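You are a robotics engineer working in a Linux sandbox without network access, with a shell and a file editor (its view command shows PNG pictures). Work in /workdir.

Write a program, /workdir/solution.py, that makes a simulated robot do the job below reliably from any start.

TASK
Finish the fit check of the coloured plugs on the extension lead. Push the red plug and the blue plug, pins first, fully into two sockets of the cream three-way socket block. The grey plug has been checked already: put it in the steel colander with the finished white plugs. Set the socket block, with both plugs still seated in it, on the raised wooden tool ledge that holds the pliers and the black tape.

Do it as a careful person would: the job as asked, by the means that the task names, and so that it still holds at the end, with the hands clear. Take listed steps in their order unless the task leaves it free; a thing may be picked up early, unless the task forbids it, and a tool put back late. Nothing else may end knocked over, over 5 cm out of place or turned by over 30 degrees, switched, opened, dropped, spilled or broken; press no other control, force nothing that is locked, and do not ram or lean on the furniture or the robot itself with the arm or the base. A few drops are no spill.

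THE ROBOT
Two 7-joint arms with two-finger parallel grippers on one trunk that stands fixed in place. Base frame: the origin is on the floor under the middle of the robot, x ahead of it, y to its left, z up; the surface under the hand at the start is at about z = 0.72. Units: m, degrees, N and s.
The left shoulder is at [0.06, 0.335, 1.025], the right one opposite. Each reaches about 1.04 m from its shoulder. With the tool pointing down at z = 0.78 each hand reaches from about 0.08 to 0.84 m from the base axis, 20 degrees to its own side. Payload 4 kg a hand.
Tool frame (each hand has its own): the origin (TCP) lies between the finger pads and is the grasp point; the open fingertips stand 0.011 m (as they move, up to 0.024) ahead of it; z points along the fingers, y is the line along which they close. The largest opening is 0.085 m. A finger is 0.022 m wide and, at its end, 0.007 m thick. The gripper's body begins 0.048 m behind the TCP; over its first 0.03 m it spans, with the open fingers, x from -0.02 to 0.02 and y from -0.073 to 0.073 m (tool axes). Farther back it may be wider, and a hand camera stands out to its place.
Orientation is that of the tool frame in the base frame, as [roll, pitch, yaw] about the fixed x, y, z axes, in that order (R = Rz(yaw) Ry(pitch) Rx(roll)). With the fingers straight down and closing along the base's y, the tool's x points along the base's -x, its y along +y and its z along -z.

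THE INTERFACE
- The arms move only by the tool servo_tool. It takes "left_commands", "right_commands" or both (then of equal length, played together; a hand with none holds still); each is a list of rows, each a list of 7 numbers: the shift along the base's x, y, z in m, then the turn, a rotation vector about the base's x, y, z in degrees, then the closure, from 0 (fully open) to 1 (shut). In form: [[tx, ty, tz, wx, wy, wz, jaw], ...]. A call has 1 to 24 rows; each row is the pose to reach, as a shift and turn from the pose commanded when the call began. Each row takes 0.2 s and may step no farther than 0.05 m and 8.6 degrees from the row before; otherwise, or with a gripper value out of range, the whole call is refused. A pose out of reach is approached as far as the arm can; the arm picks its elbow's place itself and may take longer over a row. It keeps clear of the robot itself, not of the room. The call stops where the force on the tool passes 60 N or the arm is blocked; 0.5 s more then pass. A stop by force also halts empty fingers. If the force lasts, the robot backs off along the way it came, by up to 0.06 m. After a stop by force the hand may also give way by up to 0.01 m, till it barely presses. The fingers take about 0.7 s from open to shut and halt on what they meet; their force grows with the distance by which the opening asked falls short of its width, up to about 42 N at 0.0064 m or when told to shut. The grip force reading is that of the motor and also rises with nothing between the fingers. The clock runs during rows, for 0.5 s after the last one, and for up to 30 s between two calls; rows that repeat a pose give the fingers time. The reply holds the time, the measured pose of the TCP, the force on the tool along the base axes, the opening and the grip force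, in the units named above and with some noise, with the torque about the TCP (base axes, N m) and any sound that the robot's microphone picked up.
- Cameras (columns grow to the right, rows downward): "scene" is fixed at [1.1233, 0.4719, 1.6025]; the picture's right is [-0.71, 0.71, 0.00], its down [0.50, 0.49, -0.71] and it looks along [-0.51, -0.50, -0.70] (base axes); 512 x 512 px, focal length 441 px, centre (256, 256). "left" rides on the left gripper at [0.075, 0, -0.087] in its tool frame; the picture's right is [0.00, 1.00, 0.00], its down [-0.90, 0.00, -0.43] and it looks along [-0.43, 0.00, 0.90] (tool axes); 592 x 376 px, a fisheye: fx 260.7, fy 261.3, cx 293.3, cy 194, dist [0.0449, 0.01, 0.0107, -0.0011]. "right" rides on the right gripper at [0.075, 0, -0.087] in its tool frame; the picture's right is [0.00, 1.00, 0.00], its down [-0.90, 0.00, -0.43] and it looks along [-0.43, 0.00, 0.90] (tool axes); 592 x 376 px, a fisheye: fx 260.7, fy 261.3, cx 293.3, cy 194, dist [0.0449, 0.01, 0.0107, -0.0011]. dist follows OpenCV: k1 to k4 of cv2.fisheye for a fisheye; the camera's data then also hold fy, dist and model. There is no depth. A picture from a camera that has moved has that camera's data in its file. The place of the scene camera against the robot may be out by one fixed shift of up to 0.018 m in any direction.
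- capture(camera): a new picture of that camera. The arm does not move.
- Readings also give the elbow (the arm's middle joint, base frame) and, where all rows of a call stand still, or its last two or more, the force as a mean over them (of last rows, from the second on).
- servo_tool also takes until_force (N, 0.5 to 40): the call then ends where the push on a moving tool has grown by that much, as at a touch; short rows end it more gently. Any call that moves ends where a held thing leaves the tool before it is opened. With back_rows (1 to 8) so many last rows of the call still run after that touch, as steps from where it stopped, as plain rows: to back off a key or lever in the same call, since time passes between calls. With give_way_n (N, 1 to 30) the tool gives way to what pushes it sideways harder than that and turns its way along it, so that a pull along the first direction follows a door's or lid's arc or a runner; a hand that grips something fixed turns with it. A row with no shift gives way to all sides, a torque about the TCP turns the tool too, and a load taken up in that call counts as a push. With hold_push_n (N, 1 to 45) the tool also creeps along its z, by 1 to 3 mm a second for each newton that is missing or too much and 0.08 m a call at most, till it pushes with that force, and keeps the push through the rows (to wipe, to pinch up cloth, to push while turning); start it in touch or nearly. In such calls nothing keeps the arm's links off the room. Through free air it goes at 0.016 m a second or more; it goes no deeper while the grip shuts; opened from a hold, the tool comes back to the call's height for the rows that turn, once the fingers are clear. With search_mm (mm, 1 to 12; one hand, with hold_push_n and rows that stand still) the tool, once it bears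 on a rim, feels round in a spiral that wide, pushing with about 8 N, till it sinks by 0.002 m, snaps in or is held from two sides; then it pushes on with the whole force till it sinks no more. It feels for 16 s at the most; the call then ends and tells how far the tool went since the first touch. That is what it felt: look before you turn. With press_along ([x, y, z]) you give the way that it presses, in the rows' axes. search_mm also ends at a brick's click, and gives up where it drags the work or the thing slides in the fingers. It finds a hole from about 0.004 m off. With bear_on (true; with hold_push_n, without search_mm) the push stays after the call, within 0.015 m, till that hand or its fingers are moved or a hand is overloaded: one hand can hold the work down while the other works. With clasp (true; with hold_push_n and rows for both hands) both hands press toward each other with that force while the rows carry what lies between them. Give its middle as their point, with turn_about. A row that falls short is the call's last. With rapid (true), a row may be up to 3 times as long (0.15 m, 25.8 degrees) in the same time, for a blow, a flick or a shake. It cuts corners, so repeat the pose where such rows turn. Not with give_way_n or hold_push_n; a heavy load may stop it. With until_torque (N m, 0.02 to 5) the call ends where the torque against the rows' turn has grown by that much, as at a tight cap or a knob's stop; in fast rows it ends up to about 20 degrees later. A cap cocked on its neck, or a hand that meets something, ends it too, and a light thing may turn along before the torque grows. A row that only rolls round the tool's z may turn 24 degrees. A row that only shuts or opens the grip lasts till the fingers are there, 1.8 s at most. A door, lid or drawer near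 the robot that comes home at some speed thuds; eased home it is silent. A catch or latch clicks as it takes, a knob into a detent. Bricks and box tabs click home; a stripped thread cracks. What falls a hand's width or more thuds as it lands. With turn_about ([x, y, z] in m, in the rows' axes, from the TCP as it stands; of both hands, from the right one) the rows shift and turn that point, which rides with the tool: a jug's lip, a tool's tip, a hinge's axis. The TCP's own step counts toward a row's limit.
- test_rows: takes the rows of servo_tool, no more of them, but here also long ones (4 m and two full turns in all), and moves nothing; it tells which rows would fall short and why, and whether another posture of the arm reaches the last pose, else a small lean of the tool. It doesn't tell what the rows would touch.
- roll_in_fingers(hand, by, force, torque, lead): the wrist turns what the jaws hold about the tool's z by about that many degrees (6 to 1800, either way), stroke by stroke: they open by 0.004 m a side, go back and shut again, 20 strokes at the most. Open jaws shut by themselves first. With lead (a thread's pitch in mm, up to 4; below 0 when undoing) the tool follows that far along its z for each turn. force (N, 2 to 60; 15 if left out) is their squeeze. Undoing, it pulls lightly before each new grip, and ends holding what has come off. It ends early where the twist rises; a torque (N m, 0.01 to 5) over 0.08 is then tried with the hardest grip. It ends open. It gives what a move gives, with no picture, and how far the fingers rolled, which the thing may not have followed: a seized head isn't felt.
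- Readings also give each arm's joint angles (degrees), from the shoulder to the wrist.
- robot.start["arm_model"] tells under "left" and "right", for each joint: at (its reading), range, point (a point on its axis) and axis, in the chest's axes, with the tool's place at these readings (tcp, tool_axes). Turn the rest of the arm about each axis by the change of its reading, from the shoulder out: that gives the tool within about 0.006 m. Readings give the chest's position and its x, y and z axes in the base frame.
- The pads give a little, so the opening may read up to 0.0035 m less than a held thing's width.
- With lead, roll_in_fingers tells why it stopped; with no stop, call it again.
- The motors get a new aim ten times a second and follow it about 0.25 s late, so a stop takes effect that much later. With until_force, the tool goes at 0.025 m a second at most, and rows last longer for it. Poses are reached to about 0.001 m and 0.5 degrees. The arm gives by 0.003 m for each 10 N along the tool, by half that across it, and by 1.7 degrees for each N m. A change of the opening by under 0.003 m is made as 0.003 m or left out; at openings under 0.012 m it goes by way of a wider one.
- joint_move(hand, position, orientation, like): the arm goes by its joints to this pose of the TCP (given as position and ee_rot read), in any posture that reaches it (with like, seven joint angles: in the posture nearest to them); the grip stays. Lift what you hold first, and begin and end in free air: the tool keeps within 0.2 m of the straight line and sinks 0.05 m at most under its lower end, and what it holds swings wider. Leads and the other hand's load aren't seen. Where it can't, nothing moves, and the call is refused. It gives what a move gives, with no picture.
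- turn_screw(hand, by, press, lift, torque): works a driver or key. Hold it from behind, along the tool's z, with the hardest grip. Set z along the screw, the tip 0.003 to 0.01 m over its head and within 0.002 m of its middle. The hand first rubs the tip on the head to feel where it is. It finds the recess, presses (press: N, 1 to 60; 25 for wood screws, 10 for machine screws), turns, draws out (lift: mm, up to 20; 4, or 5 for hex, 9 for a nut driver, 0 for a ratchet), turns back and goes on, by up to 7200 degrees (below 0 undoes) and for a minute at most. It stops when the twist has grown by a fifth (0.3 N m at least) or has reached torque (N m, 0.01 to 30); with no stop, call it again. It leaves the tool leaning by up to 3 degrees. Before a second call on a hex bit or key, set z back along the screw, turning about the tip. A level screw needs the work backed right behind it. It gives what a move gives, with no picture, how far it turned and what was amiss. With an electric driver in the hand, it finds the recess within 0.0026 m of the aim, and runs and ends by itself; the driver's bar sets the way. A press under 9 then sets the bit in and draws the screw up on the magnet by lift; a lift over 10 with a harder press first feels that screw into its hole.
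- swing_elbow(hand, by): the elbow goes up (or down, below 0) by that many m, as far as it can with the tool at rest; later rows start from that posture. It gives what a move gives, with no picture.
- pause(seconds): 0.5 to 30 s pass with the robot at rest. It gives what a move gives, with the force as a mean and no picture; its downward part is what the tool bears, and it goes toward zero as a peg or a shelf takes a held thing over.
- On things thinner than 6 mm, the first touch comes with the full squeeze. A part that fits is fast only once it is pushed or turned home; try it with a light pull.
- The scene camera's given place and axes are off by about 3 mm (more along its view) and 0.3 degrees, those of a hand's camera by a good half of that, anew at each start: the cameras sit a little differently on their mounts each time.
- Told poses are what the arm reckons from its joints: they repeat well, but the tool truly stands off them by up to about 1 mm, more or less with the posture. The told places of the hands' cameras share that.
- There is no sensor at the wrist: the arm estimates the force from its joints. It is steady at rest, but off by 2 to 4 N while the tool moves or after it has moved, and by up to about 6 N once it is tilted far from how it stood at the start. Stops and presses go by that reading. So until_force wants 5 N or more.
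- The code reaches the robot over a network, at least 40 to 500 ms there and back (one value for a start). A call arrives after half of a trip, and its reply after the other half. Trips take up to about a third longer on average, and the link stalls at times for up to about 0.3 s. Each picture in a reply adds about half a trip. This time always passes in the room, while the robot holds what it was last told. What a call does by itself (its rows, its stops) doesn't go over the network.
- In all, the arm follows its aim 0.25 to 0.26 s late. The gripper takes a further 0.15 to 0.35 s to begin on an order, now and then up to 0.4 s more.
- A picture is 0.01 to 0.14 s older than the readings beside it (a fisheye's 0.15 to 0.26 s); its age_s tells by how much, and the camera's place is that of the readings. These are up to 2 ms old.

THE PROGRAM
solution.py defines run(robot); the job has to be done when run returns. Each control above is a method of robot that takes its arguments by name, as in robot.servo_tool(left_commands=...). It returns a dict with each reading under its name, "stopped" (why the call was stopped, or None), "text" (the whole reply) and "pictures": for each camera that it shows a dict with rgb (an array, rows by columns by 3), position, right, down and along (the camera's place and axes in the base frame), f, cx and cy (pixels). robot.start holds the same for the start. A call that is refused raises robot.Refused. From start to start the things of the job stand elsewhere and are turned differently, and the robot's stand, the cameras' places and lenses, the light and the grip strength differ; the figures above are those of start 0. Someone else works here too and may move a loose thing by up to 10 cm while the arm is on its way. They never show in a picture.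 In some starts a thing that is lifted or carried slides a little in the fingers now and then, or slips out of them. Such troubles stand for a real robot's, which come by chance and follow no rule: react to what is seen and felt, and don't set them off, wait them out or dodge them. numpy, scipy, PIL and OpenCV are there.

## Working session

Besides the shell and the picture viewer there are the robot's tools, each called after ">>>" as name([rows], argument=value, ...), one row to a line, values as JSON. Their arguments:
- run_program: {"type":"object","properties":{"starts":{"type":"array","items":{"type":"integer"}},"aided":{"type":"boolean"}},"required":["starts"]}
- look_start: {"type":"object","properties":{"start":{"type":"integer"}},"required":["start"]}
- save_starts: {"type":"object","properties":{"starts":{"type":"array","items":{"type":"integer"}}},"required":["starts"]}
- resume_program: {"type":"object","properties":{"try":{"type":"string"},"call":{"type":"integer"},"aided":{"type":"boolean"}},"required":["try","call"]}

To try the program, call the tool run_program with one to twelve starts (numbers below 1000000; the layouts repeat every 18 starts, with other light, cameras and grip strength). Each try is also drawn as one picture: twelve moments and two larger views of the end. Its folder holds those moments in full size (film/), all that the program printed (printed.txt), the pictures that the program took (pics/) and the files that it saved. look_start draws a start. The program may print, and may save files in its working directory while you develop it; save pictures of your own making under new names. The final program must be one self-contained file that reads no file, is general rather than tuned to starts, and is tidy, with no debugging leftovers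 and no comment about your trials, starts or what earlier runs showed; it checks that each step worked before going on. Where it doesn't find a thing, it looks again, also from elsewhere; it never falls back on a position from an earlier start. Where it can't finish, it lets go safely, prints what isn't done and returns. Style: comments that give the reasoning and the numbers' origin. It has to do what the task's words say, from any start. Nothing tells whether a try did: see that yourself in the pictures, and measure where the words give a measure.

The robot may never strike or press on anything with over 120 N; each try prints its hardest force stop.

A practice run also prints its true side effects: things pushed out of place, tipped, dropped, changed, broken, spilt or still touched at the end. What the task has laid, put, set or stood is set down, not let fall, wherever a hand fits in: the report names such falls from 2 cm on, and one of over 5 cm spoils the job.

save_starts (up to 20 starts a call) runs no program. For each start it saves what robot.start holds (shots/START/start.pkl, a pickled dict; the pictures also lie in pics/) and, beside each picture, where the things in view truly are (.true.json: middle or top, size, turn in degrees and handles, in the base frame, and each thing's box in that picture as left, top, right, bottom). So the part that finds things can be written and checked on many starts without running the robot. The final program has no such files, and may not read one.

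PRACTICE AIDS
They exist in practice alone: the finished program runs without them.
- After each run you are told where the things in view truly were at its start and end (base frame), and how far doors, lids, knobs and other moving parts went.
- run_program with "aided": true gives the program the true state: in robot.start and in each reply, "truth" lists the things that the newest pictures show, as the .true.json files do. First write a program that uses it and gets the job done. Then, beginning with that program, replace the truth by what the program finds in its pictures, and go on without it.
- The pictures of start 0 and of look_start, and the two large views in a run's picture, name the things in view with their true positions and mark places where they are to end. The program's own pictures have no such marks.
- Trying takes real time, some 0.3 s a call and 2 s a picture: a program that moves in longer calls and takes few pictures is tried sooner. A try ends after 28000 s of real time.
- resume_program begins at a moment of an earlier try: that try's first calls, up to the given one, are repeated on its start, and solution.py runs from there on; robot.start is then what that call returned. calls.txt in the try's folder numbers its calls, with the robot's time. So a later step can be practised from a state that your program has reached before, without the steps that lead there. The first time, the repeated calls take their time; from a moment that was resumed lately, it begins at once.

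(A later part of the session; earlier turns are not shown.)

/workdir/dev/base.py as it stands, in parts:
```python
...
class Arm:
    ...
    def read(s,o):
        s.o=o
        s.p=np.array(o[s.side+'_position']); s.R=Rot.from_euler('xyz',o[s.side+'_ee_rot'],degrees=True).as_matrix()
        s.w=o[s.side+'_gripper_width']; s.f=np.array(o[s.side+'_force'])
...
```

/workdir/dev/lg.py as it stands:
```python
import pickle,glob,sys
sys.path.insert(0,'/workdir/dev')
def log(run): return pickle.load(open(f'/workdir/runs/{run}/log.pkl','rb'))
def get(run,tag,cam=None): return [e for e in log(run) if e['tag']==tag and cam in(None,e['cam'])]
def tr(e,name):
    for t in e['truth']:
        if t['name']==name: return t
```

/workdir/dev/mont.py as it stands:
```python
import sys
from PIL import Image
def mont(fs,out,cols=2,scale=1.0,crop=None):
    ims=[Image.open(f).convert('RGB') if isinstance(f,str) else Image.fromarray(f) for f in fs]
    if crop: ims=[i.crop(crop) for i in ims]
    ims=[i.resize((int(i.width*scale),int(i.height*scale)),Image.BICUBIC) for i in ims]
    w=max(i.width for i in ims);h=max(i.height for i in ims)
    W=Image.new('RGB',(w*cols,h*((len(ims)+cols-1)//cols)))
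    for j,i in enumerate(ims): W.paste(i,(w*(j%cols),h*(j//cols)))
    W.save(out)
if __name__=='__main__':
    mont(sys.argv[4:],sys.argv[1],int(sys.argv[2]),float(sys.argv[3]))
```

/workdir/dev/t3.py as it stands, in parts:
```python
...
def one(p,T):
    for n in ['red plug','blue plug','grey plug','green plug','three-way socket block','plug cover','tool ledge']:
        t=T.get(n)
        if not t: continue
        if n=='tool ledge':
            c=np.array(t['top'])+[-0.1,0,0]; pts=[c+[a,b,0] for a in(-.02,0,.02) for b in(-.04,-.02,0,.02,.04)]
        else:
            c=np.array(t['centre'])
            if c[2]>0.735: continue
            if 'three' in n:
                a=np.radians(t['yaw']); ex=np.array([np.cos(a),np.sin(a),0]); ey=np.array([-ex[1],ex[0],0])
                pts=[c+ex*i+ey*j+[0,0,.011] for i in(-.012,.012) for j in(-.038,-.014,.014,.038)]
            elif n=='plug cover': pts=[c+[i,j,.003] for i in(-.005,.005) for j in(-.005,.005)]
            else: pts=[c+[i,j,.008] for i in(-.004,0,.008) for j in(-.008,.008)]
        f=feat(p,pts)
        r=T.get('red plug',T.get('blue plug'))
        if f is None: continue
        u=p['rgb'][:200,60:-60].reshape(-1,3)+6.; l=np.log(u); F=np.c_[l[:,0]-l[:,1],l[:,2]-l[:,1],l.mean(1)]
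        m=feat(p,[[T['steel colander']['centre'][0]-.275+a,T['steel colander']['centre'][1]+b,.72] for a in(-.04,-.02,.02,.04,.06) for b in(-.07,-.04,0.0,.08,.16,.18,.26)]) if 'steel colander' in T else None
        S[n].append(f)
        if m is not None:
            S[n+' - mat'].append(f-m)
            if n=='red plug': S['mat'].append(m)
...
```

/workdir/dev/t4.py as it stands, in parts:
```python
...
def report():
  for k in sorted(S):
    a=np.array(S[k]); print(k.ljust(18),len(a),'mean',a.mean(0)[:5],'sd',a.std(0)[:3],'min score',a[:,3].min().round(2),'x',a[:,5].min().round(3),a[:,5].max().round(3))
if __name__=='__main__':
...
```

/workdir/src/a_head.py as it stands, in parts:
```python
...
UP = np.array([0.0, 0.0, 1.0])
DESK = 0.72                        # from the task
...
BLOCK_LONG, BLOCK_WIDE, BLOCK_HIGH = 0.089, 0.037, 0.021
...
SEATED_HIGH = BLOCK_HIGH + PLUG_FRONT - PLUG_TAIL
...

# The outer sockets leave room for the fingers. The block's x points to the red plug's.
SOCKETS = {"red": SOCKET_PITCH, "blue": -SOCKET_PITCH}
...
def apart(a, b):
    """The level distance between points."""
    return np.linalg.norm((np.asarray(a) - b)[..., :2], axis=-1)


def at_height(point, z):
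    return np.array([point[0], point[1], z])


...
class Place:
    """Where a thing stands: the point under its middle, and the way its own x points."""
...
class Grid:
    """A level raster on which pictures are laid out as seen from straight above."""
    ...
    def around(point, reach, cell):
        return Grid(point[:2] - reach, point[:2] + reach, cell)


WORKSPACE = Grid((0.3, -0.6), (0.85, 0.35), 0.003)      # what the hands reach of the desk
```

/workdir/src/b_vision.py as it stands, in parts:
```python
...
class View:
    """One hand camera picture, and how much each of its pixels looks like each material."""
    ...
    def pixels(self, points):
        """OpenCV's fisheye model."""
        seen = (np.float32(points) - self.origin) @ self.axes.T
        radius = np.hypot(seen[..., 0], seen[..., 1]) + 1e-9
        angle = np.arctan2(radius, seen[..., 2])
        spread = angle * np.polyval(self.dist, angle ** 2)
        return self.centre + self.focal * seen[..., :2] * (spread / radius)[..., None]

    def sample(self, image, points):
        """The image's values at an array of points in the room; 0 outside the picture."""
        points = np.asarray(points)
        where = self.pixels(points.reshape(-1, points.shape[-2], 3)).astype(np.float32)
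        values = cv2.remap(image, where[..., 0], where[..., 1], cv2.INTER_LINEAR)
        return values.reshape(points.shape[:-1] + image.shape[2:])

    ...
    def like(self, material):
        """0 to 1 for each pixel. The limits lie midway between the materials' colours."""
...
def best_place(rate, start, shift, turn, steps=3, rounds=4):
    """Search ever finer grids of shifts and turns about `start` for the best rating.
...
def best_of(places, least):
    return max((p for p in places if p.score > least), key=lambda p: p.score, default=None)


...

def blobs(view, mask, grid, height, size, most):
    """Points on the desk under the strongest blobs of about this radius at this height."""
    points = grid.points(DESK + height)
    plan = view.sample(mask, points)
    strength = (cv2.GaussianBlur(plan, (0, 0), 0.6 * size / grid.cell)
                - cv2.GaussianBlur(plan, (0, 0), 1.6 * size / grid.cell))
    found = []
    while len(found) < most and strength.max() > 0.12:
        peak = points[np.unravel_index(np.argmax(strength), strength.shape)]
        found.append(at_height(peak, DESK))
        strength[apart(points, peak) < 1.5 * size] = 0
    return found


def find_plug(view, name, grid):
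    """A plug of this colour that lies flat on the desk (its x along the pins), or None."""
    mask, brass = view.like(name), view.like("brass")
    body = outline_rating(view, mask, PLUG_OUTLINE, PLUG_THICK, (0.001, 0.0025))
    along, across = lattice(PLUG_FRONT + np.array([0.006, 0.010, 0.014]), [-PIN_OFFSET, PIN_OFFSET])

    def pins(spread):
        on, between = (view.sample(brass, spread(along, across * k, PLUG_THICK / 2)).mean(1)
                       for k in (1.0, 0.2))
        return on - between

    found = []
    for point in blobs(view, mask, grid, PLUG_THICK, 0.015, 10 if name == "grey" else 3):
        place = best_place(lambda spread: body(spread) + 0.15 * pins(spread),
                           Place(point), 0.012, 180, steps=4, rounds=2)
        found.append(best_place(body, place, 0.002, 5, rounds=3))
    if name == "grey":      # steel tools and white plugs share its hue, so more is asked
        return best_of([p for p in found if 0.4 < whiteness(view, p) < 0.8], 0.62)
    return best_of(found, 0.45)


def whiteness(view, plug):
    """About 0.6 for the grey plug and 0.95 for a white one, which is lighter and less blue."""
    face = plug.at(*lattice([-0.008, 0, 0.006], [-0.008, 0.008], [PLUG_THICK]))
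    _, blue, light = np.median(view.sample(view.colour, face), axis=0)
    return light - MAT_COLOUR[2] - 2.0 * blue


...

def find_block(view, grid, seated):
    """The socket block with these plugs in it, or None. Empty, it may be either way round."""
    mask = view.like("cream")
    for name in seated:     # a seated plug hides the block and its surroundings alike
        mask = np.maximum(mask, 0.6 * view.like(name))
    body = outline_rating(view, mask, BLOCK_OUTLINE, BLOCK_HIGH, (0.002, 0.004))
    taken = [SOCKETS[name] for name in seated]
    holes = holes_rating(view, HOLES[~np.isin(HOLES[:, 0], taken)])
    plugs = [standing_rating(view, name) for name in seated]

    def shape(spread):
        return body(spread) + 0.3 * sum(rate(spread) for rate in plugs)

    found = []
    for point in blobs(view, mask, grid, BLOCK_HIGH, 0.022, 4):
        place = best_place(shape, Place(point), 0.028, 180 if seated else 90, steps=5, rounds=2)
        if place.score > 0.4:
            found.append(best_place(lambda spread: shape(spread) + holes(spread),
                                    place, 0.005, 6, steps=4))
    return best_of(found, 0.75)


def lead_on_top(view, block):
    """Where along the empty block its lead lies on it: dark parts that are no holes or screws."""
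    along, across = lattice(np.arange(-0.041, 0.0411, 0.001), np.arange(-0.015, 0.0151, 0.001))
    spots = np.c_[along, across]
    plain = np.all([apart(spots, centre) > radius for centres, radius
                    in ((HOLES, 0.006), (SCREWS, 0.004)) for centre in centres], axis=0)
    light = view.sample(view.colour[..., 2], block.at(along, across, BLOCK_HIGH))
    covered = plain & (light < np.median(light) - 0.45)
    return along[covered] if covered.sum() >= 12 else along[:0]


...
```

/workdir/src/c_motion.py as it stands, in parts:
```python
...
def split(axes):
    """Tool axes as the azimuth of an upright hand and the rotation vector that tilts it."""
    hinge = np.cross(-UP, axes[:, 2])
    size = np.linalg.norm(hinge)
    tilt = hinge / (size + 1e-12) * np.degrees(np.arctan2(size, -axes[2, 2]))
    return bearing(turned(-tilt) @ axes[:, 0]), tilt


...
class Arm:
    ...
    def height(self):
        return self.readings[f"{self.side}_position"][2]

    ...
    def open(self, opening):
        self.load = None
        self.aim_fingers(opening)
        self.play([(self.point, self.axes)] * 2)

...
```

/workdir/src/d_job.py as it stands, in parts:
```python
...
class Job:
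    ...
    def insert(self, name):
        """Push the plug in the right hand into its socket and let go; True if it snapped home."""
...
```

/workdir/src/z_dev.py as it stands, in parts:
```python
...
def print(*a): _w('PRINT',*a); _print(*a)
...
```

View /workdir/pics/m.png

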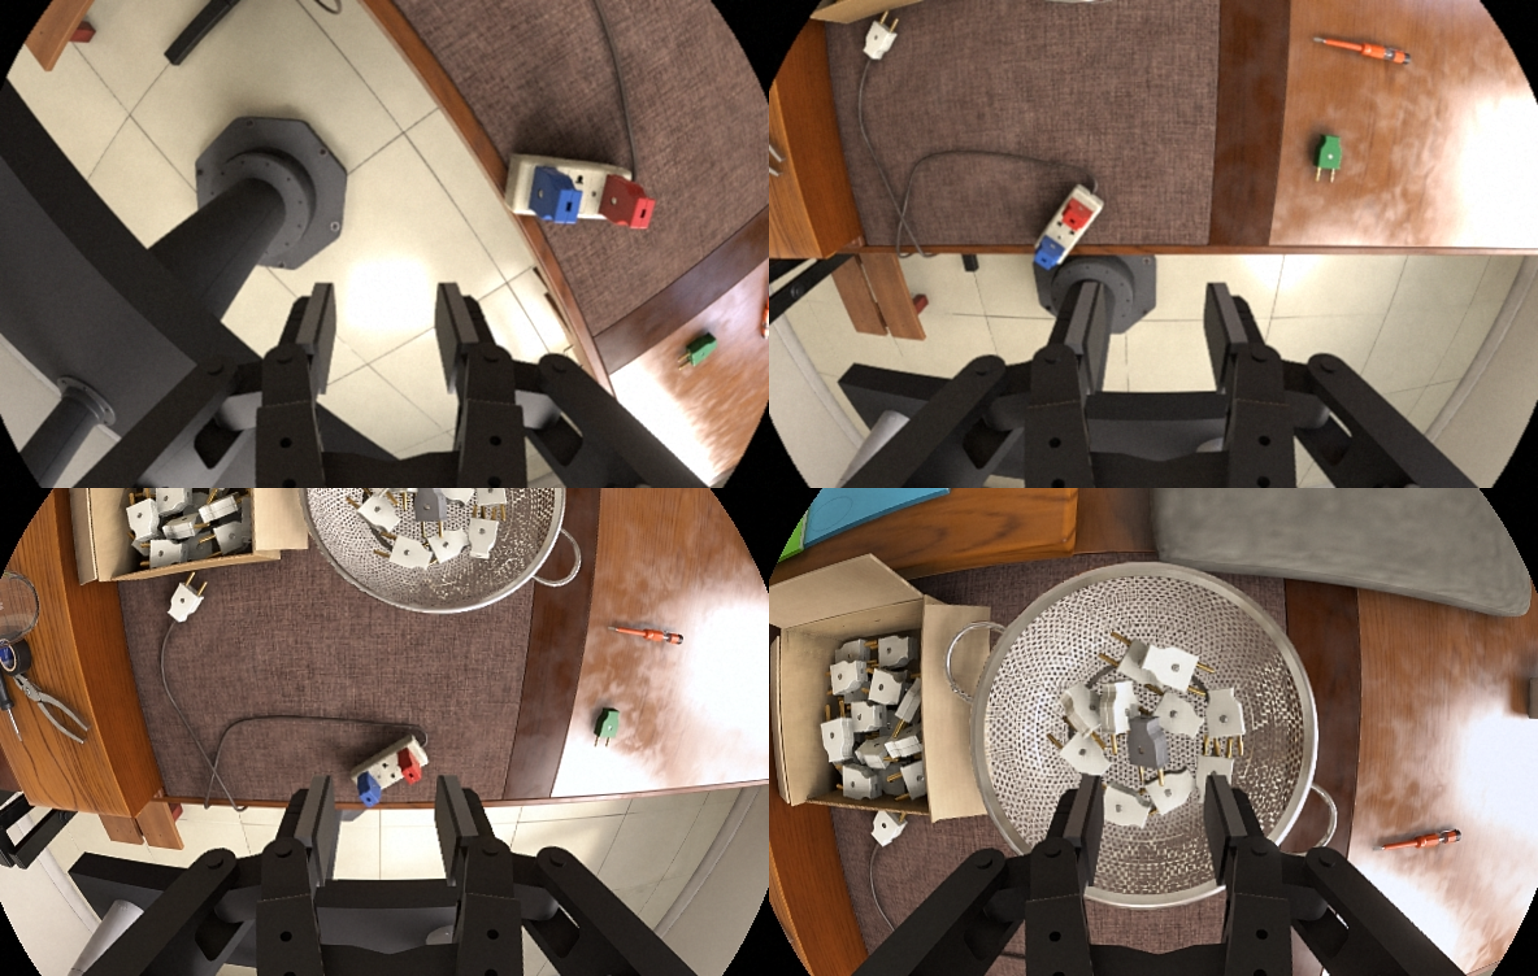

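```bash
cd /workdir && cat > dev/rp.py <<'E'
import sys,os
os.environ['OMP_NUM_THREADS']='1'
sys.path.insert(0,'/workdir/dev')
from lg import *
exec(open('/workdir/src/a_head.py').read()); exec(open('/workdir/src/b_vision.py').read())
def views(run):
    mats={}
    for i,e in enumerate(log(run)):
        v=View(e['pic'],mats.get(e['cam'])); mats[e['cam']]=v.mat
        yield i,e,v
E
python3 - <<'E'
exec(open('dev/rp.py').read())
for run in ('011_start52','011_start47','011_start51','011_start44'):
    print(run)
    for i,e,v in views(run):
        if i>22: break
        fresh=View(e['pic']).mat
        print(i,e['cam'][0],e['tag'][:30].ljust(30),np.round(v.mat,2),np.round(fresh,2),[ (c[0][5:], None if c[2] is None else (np.round(c[2][2],2) if isinstance(c[2],tuple) else '')) for c in e.get('calls',[])])
E
```

```text
011_start52
0 r survey<seat                    [ 0.26 -0.11  4.61] [ 0.26 -0.11  4.61] [('block', np.float64(1.32)), ('plug', np.float64(0.75)), ('plug', np.float64(0.83)), ('plug', np.float64(0.89)), ('plug', None)]
1 r close_in<clear_block<seat      [ 0.26 -0.11  4.55] [ 0.25 -0.1   4.55] [('block', np.float64(1.71)), ('on_top', '')]
2 l close_in<pick<seat             [ 0.27 -0.18  4.57] [ 0.27 -0.18  4.57] [('plug', np.float64(0.92))]
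3 r close_in<enter_socket<insert   [ 0.26 -0.11  4.56] [ 0.25 -0.1   4.56] [('block', np.float64(1.66))]
4 r enter_socket<insert<seat       [ 0.26 -0.11  4.55] [ 0.25 -0.1   4.55] [('o_hole', '')]
5 r survey<seat                    [ 0.26 -0.11  4.57] [ 0.26 -0.11  4.57] [('block', np.float64(1.44)), ('plug', np.float64(0.86)), ('plug', np.float64(0.89)), ('plug', None)]
6 l close_in<pick<seat             [ 0.27 -0.18  4.7 ] [ 0.27 -0.18  4.7 ] [('plug', np.float64(0.94))]
7 r close_in<enter_socket<insert   [ 0.26 -0.11  4.61] [ 0.25 -0.1   4.61] [('block', np.float64(1.46))]
8 r enter_socket<insert<seat       [ 0.26 -0.11  4.51] [ 0.25 -0.11  4.51] [('o_hole', '')]
9 r survey<put_grey_away           [ 0.26 -0.11  4.54] [ 0.26 -0.11  4.54] [('block', np.float64(0.76)), ('plug', np.float64(0.9)), ('plug', None)]
10 r see_colander<put_grey_away     [ 0.26 -0.11  4.54] [ 0.1  -0.12  4.84] [('colander', np.float64(0.92))]
11 r close_in<pick<put_grey_away    [ 0.26 -0.11  4.41] [ 0.25 -0.11  4.4 ] [('plug', np.float64(0.99))]
12 r put_grey_away                  [ 0.26 -0.11  4.41] [ 0.09 -0.12  4.92] [('colander', np.float64(0.85))]
13 r put_grey_away                  [ 0.26 -0.11  4.41] [ 0.08 -0.11  4.92] [('colander', np.float64(0.89))]
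14 r survey<shelve_block            [ 0.26 -0.11  4.56] [ 0.26 -0.11  4.56] [('block', np.float64(0.78)), ('plug', None)]
15 r lead_end<shelve_block          [ 0.26 -0.11  4.41] [ 0.26 -0.11  4.41] [('block', None)]
16 r survey<shelve_block            [ 0.26 -0.11  4.52] [ 0.26 -0.11  4.52] [('block', np.float64(0.76)), ('plug', None)]
17 r lead_end<shelve_block          [ 0.26 -0.11  4.31] [ 0.27 -0.12  4.3 ] [('block', None)]
18 r survey<shelve_block            [ 0.26 -0.11  4.46] [ 0.26 -0.11  4.46] [('block', np.float64(0.78)), ('plug', None)]
19 r lead_end<shelve_block          [ 0.26 -0.11  4.35] [ 0.27 -0.12  4.34] [('block', None)]
20 r survey<shelve_block            [ 0.26 -0.11  4.52] [ 0.26 -0.11  4.52] [('block', np.float64(0.78)), ('plug', None)]
21 r lead_end<shelve_block          [ 0.26 -0.11  4.25] [ 0.27 -0.12  4.24] [('block', None)]
22 r survey<shelve_block            [ 0.26 -0.11  4.5 ] [ 0.26 -0.11  4.5 ] [('block', np.float64(0.75)), ('plug', None)]
011_start47
0 r survey<seat                    [ 0.25 -0.13  4.47] [ 0.25 -0.13  4.47] [('block', np.float64(1.28)), ('plug', np.float64(0.63)), ('plug', np.float64(0.8)), ('plug', np.float64(0.95)), ('plug', np.float64(0.85))]
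1 r close_in<clear_block<seat      [ 0.25 -0.13  4.53] [ 0.25 -0.13  4.53] [('block', np.float64(1.48)), ('on_top', '')]
2 l close_in<pick<seat             [ 0.26 -0.15  4.44] [ 0.26 -0.15  4.44] [('plug', np.float64(0.87))]
3 l close_in<pick<seat             [ 0.26 -0.15  4.49] [ 0.25 -0.15  4.49] [('plug', np.float64(0.91))]
4 r close_in<enter_socket<insert   [ 0.25 -0.13  4.59] [ 0.25 -0.13  4.58] [('block', np.float64(1.43))]
5 r enter_socket<insert<seat       [ 0.25 -0.13  4.56] [ 0.25 -0.13  4.55] [('o_hole', '')]
6 r survey<seat                    [ 0.25 -0.13  4.41] [ 0.25 -0.13  4.41] [('block', np.float64(1.46)), ('plug', np.float64(0.82)), ('plug', np.float64(0.93)), ('plug', np.float64(0.86))]
7 l close_in<pick<seat             [ 0.26 -0.15  4.39] [ 0.25 -0.15  4.38] [('plug', np.float64(0.94))]
8 r close_in<enter_socket<insert   [ 0.25 -0.13  4.66] [ 0.24 -0.13  4.66] [('block', np.float64(1.32))]
9 r enter_socket<insert<seat       [ 0.25 -0.13  4.64] [ 0.24 -0.13  4.63] [('o_hole', '')]
10 r survey<put_grey_away           [ 0.25 -0.13  4.52] [ 0.25 -0.13  4.51] [('block', None), ('plug', np.float64(0.93)), ('plug', np.float64(0.81))]
11 r see_colander<put_grey_away     [ 0.25 -0.13  4.51] [ 0.25 -0.13  4.5 ] [('colander', np.float64(0.91))]
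12 r close_in<pick<put_grey_away    [ 0.25 -0.13  4.4 ] [ 0.25 -0.13  4.4 ] [('plug', np.float64(0.99))]
13 r put_grey_away                  [ 0.25 -0.13  4.4 ] [ 0.24 -0.1   4.4 ] [('colander', np.float64(0.9))]
14 r put_grey_away                  [ 0.25 -0.13  4.4 ] [ 0.24 -0.1   4.4 ] [('colander', np.float64(0.93))]
15 r survey<shelve_block            [ 0.25 -0.13  4.53] [ 0.25 -0.13  4.53] [('block', np.float64(1.54)), ('plug', np.float64(0.83))]
16 r lead_end<shelve_block          [ 0.25 -0.13  4.53] [ 0.25 -0.13  4.53] [('block', np.float64(1.41)), ('mark', '')]
17 r lead_end<shelve_block          [ 0.25 -0.13  4.69] [ 0.24 -0.13  4.69] [('block', None)]
18 r survey<shelve_block            [ 0.25 -0.13  4.43] [ 0.25 -0.13  4.43] [('block', np.float64(1.52)), ('plug', np.float64(0.85))]
19 r lead_end<shelve_block          [ 0.25 -0.13  4.6 ] [ 0.25 -0.13  4.6 ] [('block', np.float64(1.41)), ('mark', '')]
20 r lead_end<shelve_block          [ 0.25 -0.13  4.65] [ 0.25 -0.13  4.65] [('block', None)]
21 r survey<shelve_block            [ 0.25 -0.13  4.43] [ 0.25 -0.13  4.43] [('block', np.float64(1.52)), ('plug', np.float64(0.83))]
22 r lead_end<shelve_block          [ 0.25 -0.13  4.51] [ 0.25 -0.13  4.51] [('block', np.float64(1.4)), ('mark', '')]
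011_start51
0 r survey<seat                    [ 0.28 -0.16  4.44] [ 0.28 -0.16  4.44] [('block', np.float64(1.28)), ('plug', np.float64(0.71)), ('plug', np.float64(0.78)), ('plug', np.float64(0.95)), ('plug', np.float64(0.81))]
1 r close_in<clear_block<seat      [ 0.28 -0.16  4.47] [ 0.27 -0.16  4.47] [('block', np.float64(1.63)), ('on_top', '')]
2 l close_in<pick<seat             [ 0.26 -0.16  4.42] [ 0.26 -0.16  4.42] [('plug', np.float64(0.93))]
3 r close_in<enter_socket<insert   [ 0.28 -0.16  4.5 ] [ 0.27 -0.16  4.5 ] [('block', np.float64(1.57))]
4 r enter_socket<insert<seat       [ 0.28 -0.16  4.41] [ 0.27 -0.16  4.41] [('o_hole', '')]
5 r close_in<press_home<seat       [ 0.28 -0.16  4.45] [ 0.27 -0.16  4.45] [('block', np.float64(1.81))]
6 r survey<seat                    [ 0.28 -0.16  4.45] [ 0.27 -0.16  4.44] [('block', np.float64(1.42)), ('plug', np.float64(0.78)), ('plug', np.float64(0.95)), ('plug', np.float64(0.81))]
7 l close_in<pick<seat             [ 0.26 -0.16  4.27] [ 0.27 -0.16  4.27] [('plug', np.float64(0.91))]
8 r close_in<enter_socket<insert   [ 0.28 -0.16  4.42] [ 0.27 -0.16  4.42] [('block', np.float64(1.58))]
9 r enter_socket<insert<seat       [ 0.28 -0.16  4.4 ] [ 0.27 -0.16  4.4 ] [('o_hole', '')]
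10 r close_in<press_home<seat       [ 0.28 -0.16  4.38] [ 0.27 -0.16  4.38] [('block', None)]
11 r survey<close_in<press_home     [ 0.28 -0.16  4.53] [ 0.27 -0.16  4.53] [('block', None), ('plug', np.float64(0.94)), ('plug', np.float64(0.8))]
12 r survey<close_in<press_home     [ 0.28 -0.16  4.47] [ 0.27 -0.16  4.47] [('block', np.float64(1.53))]
13 r close_in<press_home<seat       [ 0.28 -0.16  4.38] [ 0.27 -0.16  4.38] [('block', None)]
14 r survey<close_in<press_home     [ 0.28 -0.16  4.43] [ 0.27 -0.16  4.43] [('block', None), ('plug', np.float64(0.95)), ('plug', np.float64(0.81))]
15 r survey<close_in<press_home     [ 0.28 -0.16  4.35] [ 0.28 -0.16  4.35] [('block', np.float64(1.51))]
16 r close_in<press_home<seat       [ 0.28 -0.16  4.42] [ 0.27 -0.16  4.42] [('block', None)]
17 r survey<close_in<press_home     [ 0.28 -0.16  4.41] [ 0.27 -0.16  4.41] [('block', None), ('plug', np.float64(0.96)), ('plug', np.float64(0.81))]
18 r survey<close_in<press_home     [ 0.28 -0.16  4.5 ] [ 0.27 -0.16  4.5 ] [('block', np.float64(1.53))]
19 r close_in<press_home<seat       [ 0.28 -0.16  4.36] [ 0.27 -0.16  4.36] [('block', None)]
20 r survey<close_in<press_home     [ 0.28 -0.16  4.47] [ 0.27 -0.16  4.47] [('block', None), ('plug', np.float64(0.95)), ('plug', np.float64(0.78))]
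21 r survey<close_in<press_home     [ 0.28 -0.16  4.49] [ 0.27 -0.16  4.49] [('block', np.float64(1.54))]
22 r close_in<press_home<seat       [ 0.28 -0.16  4.37] [ 0.27 -0.16  4.37] [('block', None)]
011_start44
0 r survey<seat                    [ 0.27 -0.13  4.64] [ 0.27 -0.13  4.64] [('block', np.float64(1.39)), ('plug', np.float64(0.8)), ('plug', np.float64(0.9)), ('plug', np.float64(0.94)), ('plug', np.float64(0.87))]
1 r close_in<clear_block<seat      [ 0.27 -0.13  4.67] [ 0.26 -0.12  4.66] [('block', np.float64(1.65)), ('on_top', '')]
2 l close_in<pick<seat             [ 0.23 -0.12  4.52] [ 0.23 -0.12  4.52] [('plug', np.float64(0.91))]
3 r close_in<enter_socket<insert   [ 0.27 -0.13  4.62] [ 0.26 -0.12  4.61] [('block', np.float64(1.46))]
4 r enter_socket<insert<seat       [ 0.27 -0.13  4.48] [ 0.26 -0.12  4.47] [('o_hole', '')]
5 r close_in<press_home<seat       [ 0.27 -0.13  4.6 ] [ 0.26 -0.13  4.6 ] [('block', np.float64(1.86))]
6 r survey<seat                    [ 0.27 -0.13  4.69] [ 0.27 -0.13  4.69] [('block', np.float64(1.66)), ('plug', np.float64(0.92)), ('plug', np.float64(0.96)), ('plug', np.float64(0.86))]
7 l close_in<pick<seat             [ 0.23 -0.12  4.37] [ 0.23 -0.12  4.36] [('plug', np.float64(0.98))]
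8 r close_in<enter_socket<insert   [ 0.27 -0.13  4.64] [ 0.26 -0.12  4.63] [('block', np.float64(1.5))]
9 r enter_socket<insert<seat       [ 0.27 -0.13  4.58] [ 0.26 -0.11  4.57] [('o_hole', '')]
10 r close_in<press_home<seat       [ 0.27 -0.13  4.59] [ 0.26 -0.12  4.59] [('block', np.float64(1.8))]
11 r survey<put_grey_away           [ 0.27 -0.13  4.58] [ 0.27 -0.13  4.58] [('block', np.float64(1.8)), ('plug', np.float64(0.96)), ('plug', np.float64(0.87))]
12 r see_colander<put_grey_away     [ 0.27 -0.13  4.58] [ 0.26 -0.12  4.58] [('colander', np.float64(0.98))]
13 r close_in<pick<put_grey_away    [ 0.27 -0.13  4.53] [ 0.27 -0.13  4.53] [('plug', np.float64(0.99))]
14 r put_grey_away                  [ 0.27 -0.13  4.53] [ 0.24 -0.1   4.4 ] [('colander', np.float64(0.93))]
15 r put_grey_away                  [ 0.27 -0.13  4.53] [ 0.24 -0.1   4.4 ] [('colander', np.float64(0.96))]
16 r survey<shelve_block            [ 0.27 -0.13  4.63] [ 0.27 -0.13  4.63] [('block', np.float64(1.8)), ('plug', np.float64(0.85))]
17 r lead_end<shelve_block          [ 0.27 -0.13  4.55] [ 0.27 -0.13  4.55] [('block', np.float64(1.55)), ('mark', '')]
18 r lead_end<shelve_block          [ 0.27 -0.13  4.6 ] [ 0.26 -0.12  4.6 ] [('block', np.float64(1.33)), ('mark', '')]
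19 r close_in<pick<bring_in_reach   [ 0.27 -0.13  4.69] [ 0.27 -0.13  4.68] [('block', None)]
20 r survey<close_in<pick           [ 0.27 -0.13  4.68] [ 0.27 -0.13  4.68] [('block', np.float64(1.8)), ('plug', np.float64(0.86))]
21 r close_in<pick<bring_in_reach   [ 0.27 -0.13  4.69] [ 0.27 -0.13  4.69] [('block', None)]
22 r survey<close_in<pick           [ 0.27 -0.13  4.54] [ 0.27 -0.13  4.54] [('block', np.float64(1.81)), ('plug', np.float64(0.86))]
```

```bash
cd /workdir && python3 - <<'E'
exec(open('dev/rp.py').read())
from mont import mont
ims=[]
for run,idx in (('011_start52',14),('011_start47',17),('011_start51',10),('011_start44',19)):
    for i,e,v in views(run):
        if i<idx: continue
        t=tr(e,'three-way socket block'); c=np.array(t['centre']); 
        seated=['red','blue']
        mask=v.like('cream')
        for n in seated: mask=np.maximum(mask,0.6*v.like(n))
        grid=WORKSPACE if 'survey' in e['tag'] else Grid.around(c,0.14 if 'close' in e['tag'] else .08,0.003)
        b=blobs(v,mask,grid,BLOCK_HIGH,0.022,6)
        print(run,t['centre'],t['yaw'],[np.round(p[:2]-c[:2],3).tolist() for p in b])
        im=e['pic']['rgb'].copy()
        for p in b:
            u=v.pixels(p+UP*BLOCK_HIGH); cv2.circle(im,tuple(int(k) for k in u),5,(0,255,0),1)
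        ims+=[im,np.dstack([np.uint8(mask*255)]*3)]
        break
mont(ims,'pics/m.png',2,1.0)
E
```

```text
011_start52 [0.429, -0.21, 0.73] 34.0 [[-0.129, 0.501], [0.324, 0.324], [0.273, 0.111], [0.276, 0.327], [0.201, 0.222], [-0.081, 0.165]]
011_start47 [0.497, -0.104, 0.73] 51.0 [[-0.08, -0.08], [-0.08, -0.047], [-0.08, -0.014], [-0.08, 0.079], [0.007, -0.002], [-0.08, 0.046]]
011_start51 [0.464, -0.106, 0.73] -176.0 [[-0.077, 0.109], [-0.14, 0.004], [-0.068, -0.071], [0.091, -0.14], [-0.107, 0.01], [0.001, 0.007]]
011_start44 [0.605, -0.153, 0.73] 150.0 [[-0.14, 0.139], [-0.14, -0.14], [-0.14, 0.04], [-0.14, 0.001], [0.001, 0.004], [-0.125, -0.11]]
```

View /workdir/pics/m.png

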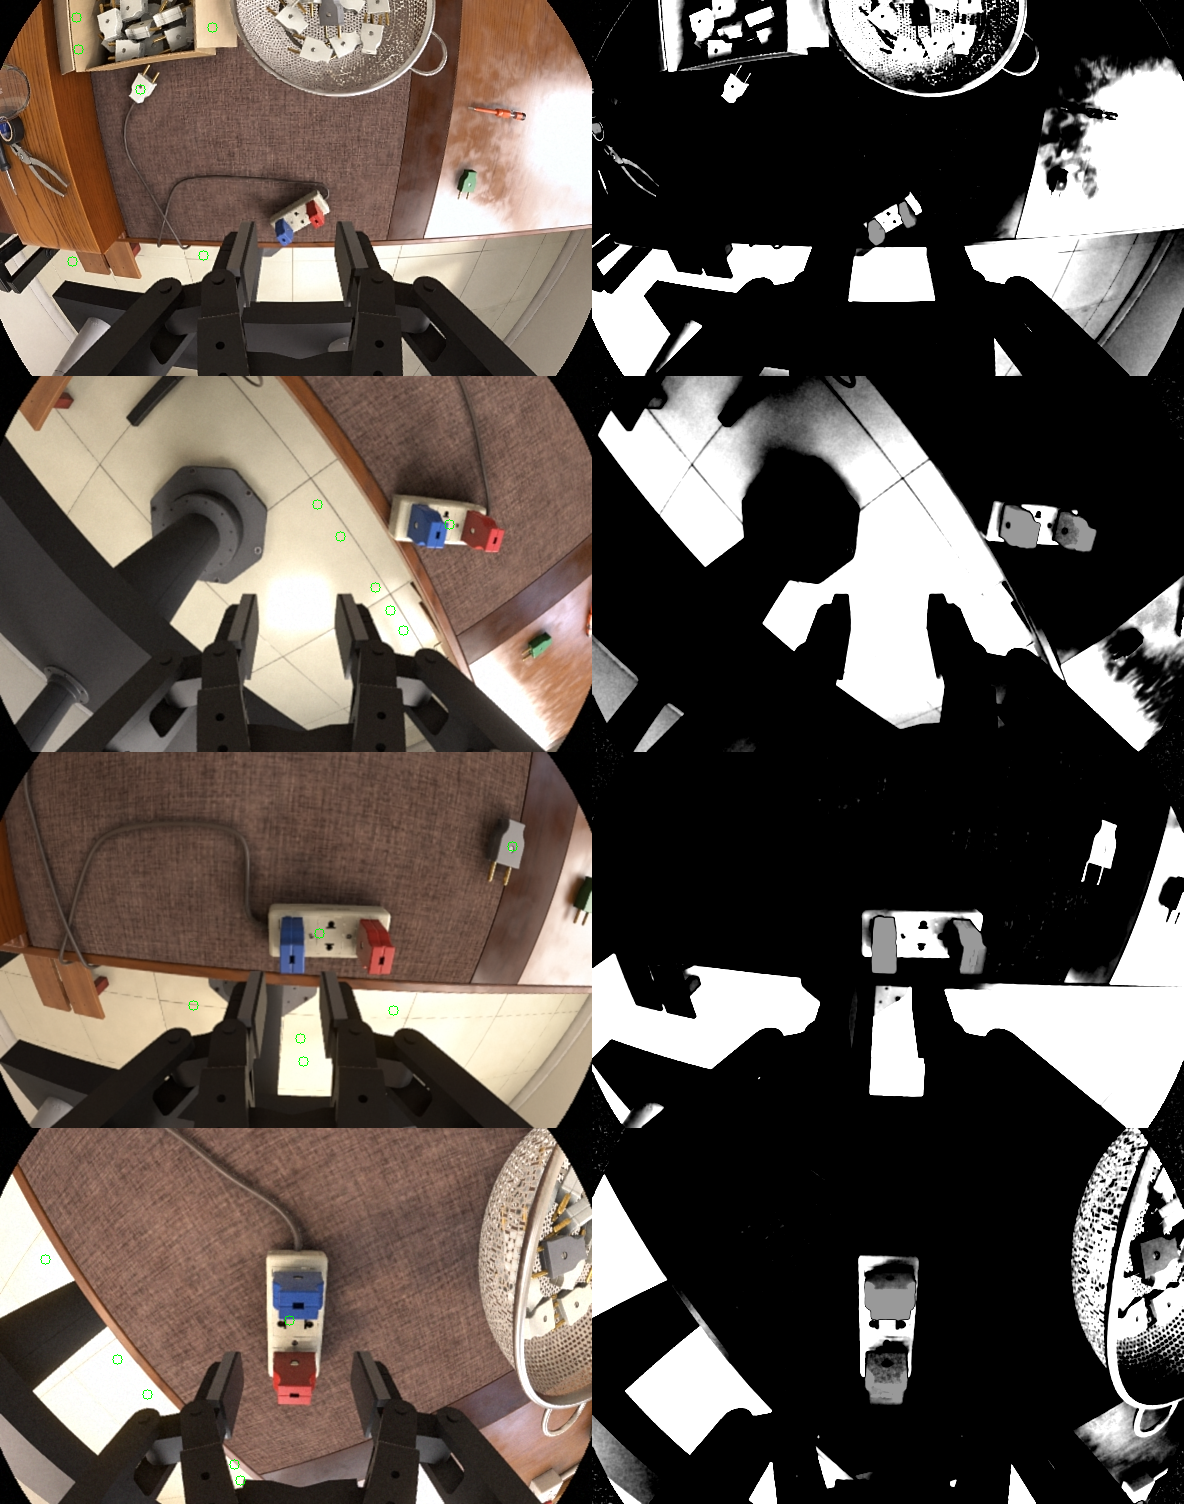

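```bash
cd /workdir && python3 - <<'E'
import re
s=open('src/b_vision.py').read()
old=s[s.index('def blobs('):s.index('def find_plug(')]
new='''def blobs(view, mask, grid, height, size, most):
    """Points on the desk under the strongest blobs of about this radius at this height."""
    points = grid.points(DESK + height)
    plan = view.sample(mask, points)
    # Wide patches, such as the floor and glare, are taken out lest their corners count.
    wide = np.ones((int(3 * size / grid.cell) | 1,) * 2, np.uint8)
    plan = cv2.morphologyEx(plan, cv2.MORPH_TOPHAT, wide)
    strength = (cv2.GaussianBlur(plan, (0, 0), 0.6 * size / grid.cell)
                - cv2.GaussianBlur(plan, (0, 0), 1.6 * size / grid.cell))
    found = []
    while len(found) < most and strength.max() > 0.12:
        peak = points[np.unravel_index(np.argmax(strength), strength.shape)]
        found.append(at_height(peak, DESK))
        strength[apart(points, peak) < 2 * size] = 0
    return found


'''
s=s.replace(old,new)
old=s[s.index('    found = []\n    for point in blobs(view, mask, grid, BLOCK_HIGH'):s.index('def lead_on_top')]
new='''    seeds = blobs(view, mask, grid, BLOCK_HIGH, 0.022, 8)
    for name in seated:
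        seeds += blobs(view, view.like(name), grid, SEATED_HIGH - 0.015, 0.012, 1)
    rough = [best_place(shape, Place(seed), 0.03, 180 if seated else 90, steps=5, rounds=2)
             for seed in seeds]
    return best_of([best_place(lambda spread: shape(spread) + holes(spread), place, 0.005, 6, 4)
                    for place in rough if place.score > 0.4], 0.5)


'''
s=s.replace(old,new)
open('src/b_vision.py','w').write(s)
E
cat > dev/t5.py <<'E'
# block / plug finders on all logged pictures
exec(open('/workdir/dev/rp.py').read())
import time,glob,ast
from multiprocessing import Pool
what=sys.argv[1].split(',')
NAME=dict(block='three-way socket block',red='red plug',blue='blue plug',grey='grey plug',green='green plug')
def one(run):
    out=[]; seen=set()
    for i,e,v in views(run):
        for c in e.get('calls',[]):
            arg=eval(c[1].replace('np.float64',''))if c[0] in('find_block','find_plug') else None
            if c[0]=='find_block': name='block'
            elif c[0]=='find_plug': name=arg[0]
            else: continue
            if name not in what: continue
            key=(name,e['tag'],tuple(np.round(v.origin,2)),str(arg))
            if key in seen: continue
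            seen.add(key)
            t=tr(e,NAME[name]); 
            if t is None and 'survey' not in e['tag']: continue
            grid=WORKSPACE if e['tag'].startswith('survey') else Grid.around(np.array(t['centre']),0.14,0.003)
            t0=time.process_time()
            p=find_block(v,grid,arg[0]) if name=='block' else find_plug(v,name,grid)
            dt=time.process_time()-t0
            err=None if p is None or t is None else apart(p.point,t['centre'])*1000
            out.append((run,i,name,e['tag'][:24],str(arg[0]) if name=='block' else '',None if p is None else round(p.score,2),None if err is None else round(err,1),t is not None,round(dt,2)))
    return out
runs=sorted(r.split('/')[-2] for r in glob.glob('/workdir/runs/'+(sys.argv[2] if len(sys.argv)>2 else '*')+'/log.pkl') if r.split('/')[-2]>='009')
with Pool(2) as P: R=sum(P.map(one,runs),[])
for name in what:
    r=[x for x in R if x[2]==name]; good=[x for x in r if x[6] is not None and x[6]<7]
    print(name,len(r),'good',len(good),'min score',sorted(x[5] for x in good)[:8],'time',np.mean([x[8] for x in r]))
    for x in r:
        if x not in good and (x[7] or x[5]): print('  ',x)
E
time python3 dev/t5.py block,red,blue,grey,green
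```

```text
block 116 good 114 min score [0.82, 0.89, 1.1, 1.15, 1.2, 1.22, 1.28, 1.28] time 1.2603448275862068
   ('011_start52', 17, 'block', 'lead_end<shelve_block', "['red', 'blue']", 0.5, np.float64(169.8), True, 1.06)
   ('011_start52', 19, 'block', 'lead_end<shelve_block', "['red', 'blue']", None, None, True, 0.89)
red 18 good 17 min score [0.71, 0.75, 0.77, 0.79, 0.8, 0.8, 0.81, 0.85] time 0.07888888888888891
   ('011_start47', 0, 'red', 'survey<seat', '', 0.63, np.float64(21.5), True, 0.12)
blue 22 good 22 min score [0.78, 0.78, 0.8, 0.8, 0.8, 0.82, 0.83, 0.85] time 0.08090909090909094
grey 29 good 29 min score [0.89, 0.9, 0.93, 0.93, 0.93, 0.94, 0.94, 0.94] time 0.7044827586206898
green 34 good 15 min score [0.8, 0.81, 0.81, 0.81, 0.82, 0.83, 0.83, 0.84] time 0.0861764705882353
   ('011_start36', 0, 'green', 'survey<seat', '', 0.87, None, False, 0.08)
   ('011_start36', 11, 'green', 'survey<seat', '', 0.9, None, False, 0.08)
   ('011_start36', 16, 'green', 'survey<put_grey_away', '', 0.89, None, False, 0.08)
   ('011_start36', 21, 'green', 'survey<shelve_block', '', 0.88, None, False, 0.07)
   ('011_start36', 27, 'green', 'survey<shelve_block', '', 0.86, None, False, 0.07)
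   ('011_start38', 0, 'green', 'survey<seat', '', 0.82, np.float64(8.0), True, 0.12)
   ('011_start38', 17, 'green', 'survey<seat', '', 0.82, np.float64(7.4), True, 0.07)
   ('011_start38', 32, 'green', 'survey<put_grey_away', '', 0.82, np.float64(7.9), True, 0.08)
   ('011_start38', 37, 'green', 'survey<shelve_block', '', 0.82, np.float64(8.0), True, 0.08)
   ('011_start38', 55, 'green', 'survey<shelve_block', '', 0.8, np.float64(8.0), True, 0.08)
   ('011_start44', 0, 'green', 'survey<seat', '', 0.87, None, False, 0.08)
   ('011_start44', 11, 'green', 'survey<put_grey_away', '', 0.87, None, False, 0.07)
   ('011_start44', 16, 'green', 'survey<shelve_block', '', 0.85, None, False, 0.07)
   ('011_start44', 20, 'green', 'survey<close_in<pick', '', 0.86, None, False, 0.07)
   ('011_start44', 22, 'green', 'survey<close_in<pick', '', 0.86, None, False, 0.1)
   ('011_start48', 0, 'green', 'survey<seat', '', 0.82, np.float64(9.2), True, 0.08)
real	1m41.943s
user	2m50.349s
sys	0m10.608s
```

```bash
cd /workdir && sed -n 1,30p runs/011_start47/log.txt | cut -c1-160; python3 - <<'E'
exec(open('dev/rp.py').read())
from mont import mont
L=log('011_start47'); 
print([ (t['name'],t.get('centre'),t.get('yaw'),t.get('tilt')) for t in L[0]['truth'] if 'plug' in t['name']])
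v=View(L[0]['pic'])
L2=log('011_start52'); v2=View(L2[0]['pic'])
mont([L[0]['pic']['rgb'],np.dstack([np.uint8(v.like('red')*255)]*3),L2[0]['pic']['rgb'],np.dstack([np.uint8(v2.like('green')*255)]*3)],'pics/m.png',2,1.3)
E
```

```text
1 1.5 L park [0.5005, 0.2497, 0.9998] w 0.0853 f 0.8 [2, 22, -12, 88, 4, 70, 166]
2 9.6 R park [0.5, -0.3004, 1.0003] w 0.0853 f 1.0 [0, 21, -5, 90, 2, 70, -6]
3 10.9 R travel<survey<seat [0.5598, -0.1994, 0.9996] w 0.0853 f 0.1 
4 PIC 0 right survey<seat
      = find_block Place([ 0.4997 -0.104 ] -38.9 s1.28)
      = find_plug red Place([0.5709 0.0701] 1.2 s0.63)
      = find_plug blue Place([ 0.5539 -0.0243] 179.4 s0.80)
      = find_plug grey Place([ 0.6039 -0.2501] 179.4 s0.95)
      = find_plug green Place([ 0.5851 -0.3963] -180.0 s0.85)
5 15.0 R travel<close_in<clear_block [0.499, -0.1032, 0.8693] w 0.0853 f 0.7 
6 16.0 R travel<close_in<clear_block [0.5002, -0.1039, 0.8195] w 0.0853 f -1.0 
7 PIC 1 right close_in<clear_block<seat
      = find_block Place([ 0.4982 -0.1028] -38.5 s1.48)
      = lead_on_top []
8 17.9 R park<pick<seat [0.4994, -0.1035, 0.9398] w 0.0853 f 0.5 
9 19.9 R park<pick<seat [0.5005, -0.3, 1.0] w 0.0853 f -0.9 [0, 21, -5, 90, 2, 70, -6]
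10 25.3 L travel<close_in<pick [0.5704, 0.0707, 0.8704] w 0.0393 f 0.2 
11 26.3 L travel<close_in<pick [0.571, 0.0702, 0.8085] w 0.0393 f 1.3 
12 PIC 2 left close_in<pick<seat
      = find_plug red Place([0.5531 0.0742] -178.8 s0.87)
13 31.7 L travel<close_in<pick [0.5526, 0.0748, 0.8077] w 0.0393 f 0.6 
14 PIC 3 left close_in<pick<seat
      = find_plug red Place([0.5505 0.0761] 178.8 s0.91)
15 33.1 L pick<seat [0.5501, 0.0766, 0.7722] w 0.0393 f 0.3 
16 35.0 L lower<pick<seat [0.5498, 0.0762, 0.7464] w 0.0393 f 1.9 
17 36.8 L shut<pick<seat [0.5498, 0.0763, 0.7464] w 0.0283 f 1.2 
18 38.0 L hand_over<seat [0.5498, 0.0768, 0.8309] w 0.0283 f 1.1 
19 41.0 L hand_over<seat [0.5137, -0.0636, 0.8504] w 0.0283 f -0.4 
20 43.8 R hand_over<seat [0.5594, -0.1094, 0.9018] w 0.0359 f 0.3 
21 45.2 R hand_over<seat [0.533, -0.0837, 0.8539] w 0.0359 f -1.4 
[('red plug', [0.55, 0.075, 0.727], -90.0, 90), ('blue plug', [0.55, -0.025, 0.727], -90.0, 90), ('grey plug', [0.6, -0.25, 0.727], -90.0, 90), ('green plug', [0.58, -0.4, 0.727], -90.0, 90), ('white plug', [0.772, -0.121, 0.74], 161.0, 85), ('white plug', [0.778, -0.159, 0.733], -151.0, 90), ('white plug', [0.797, -0.2, 0.737], 85.0, 81)]
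```

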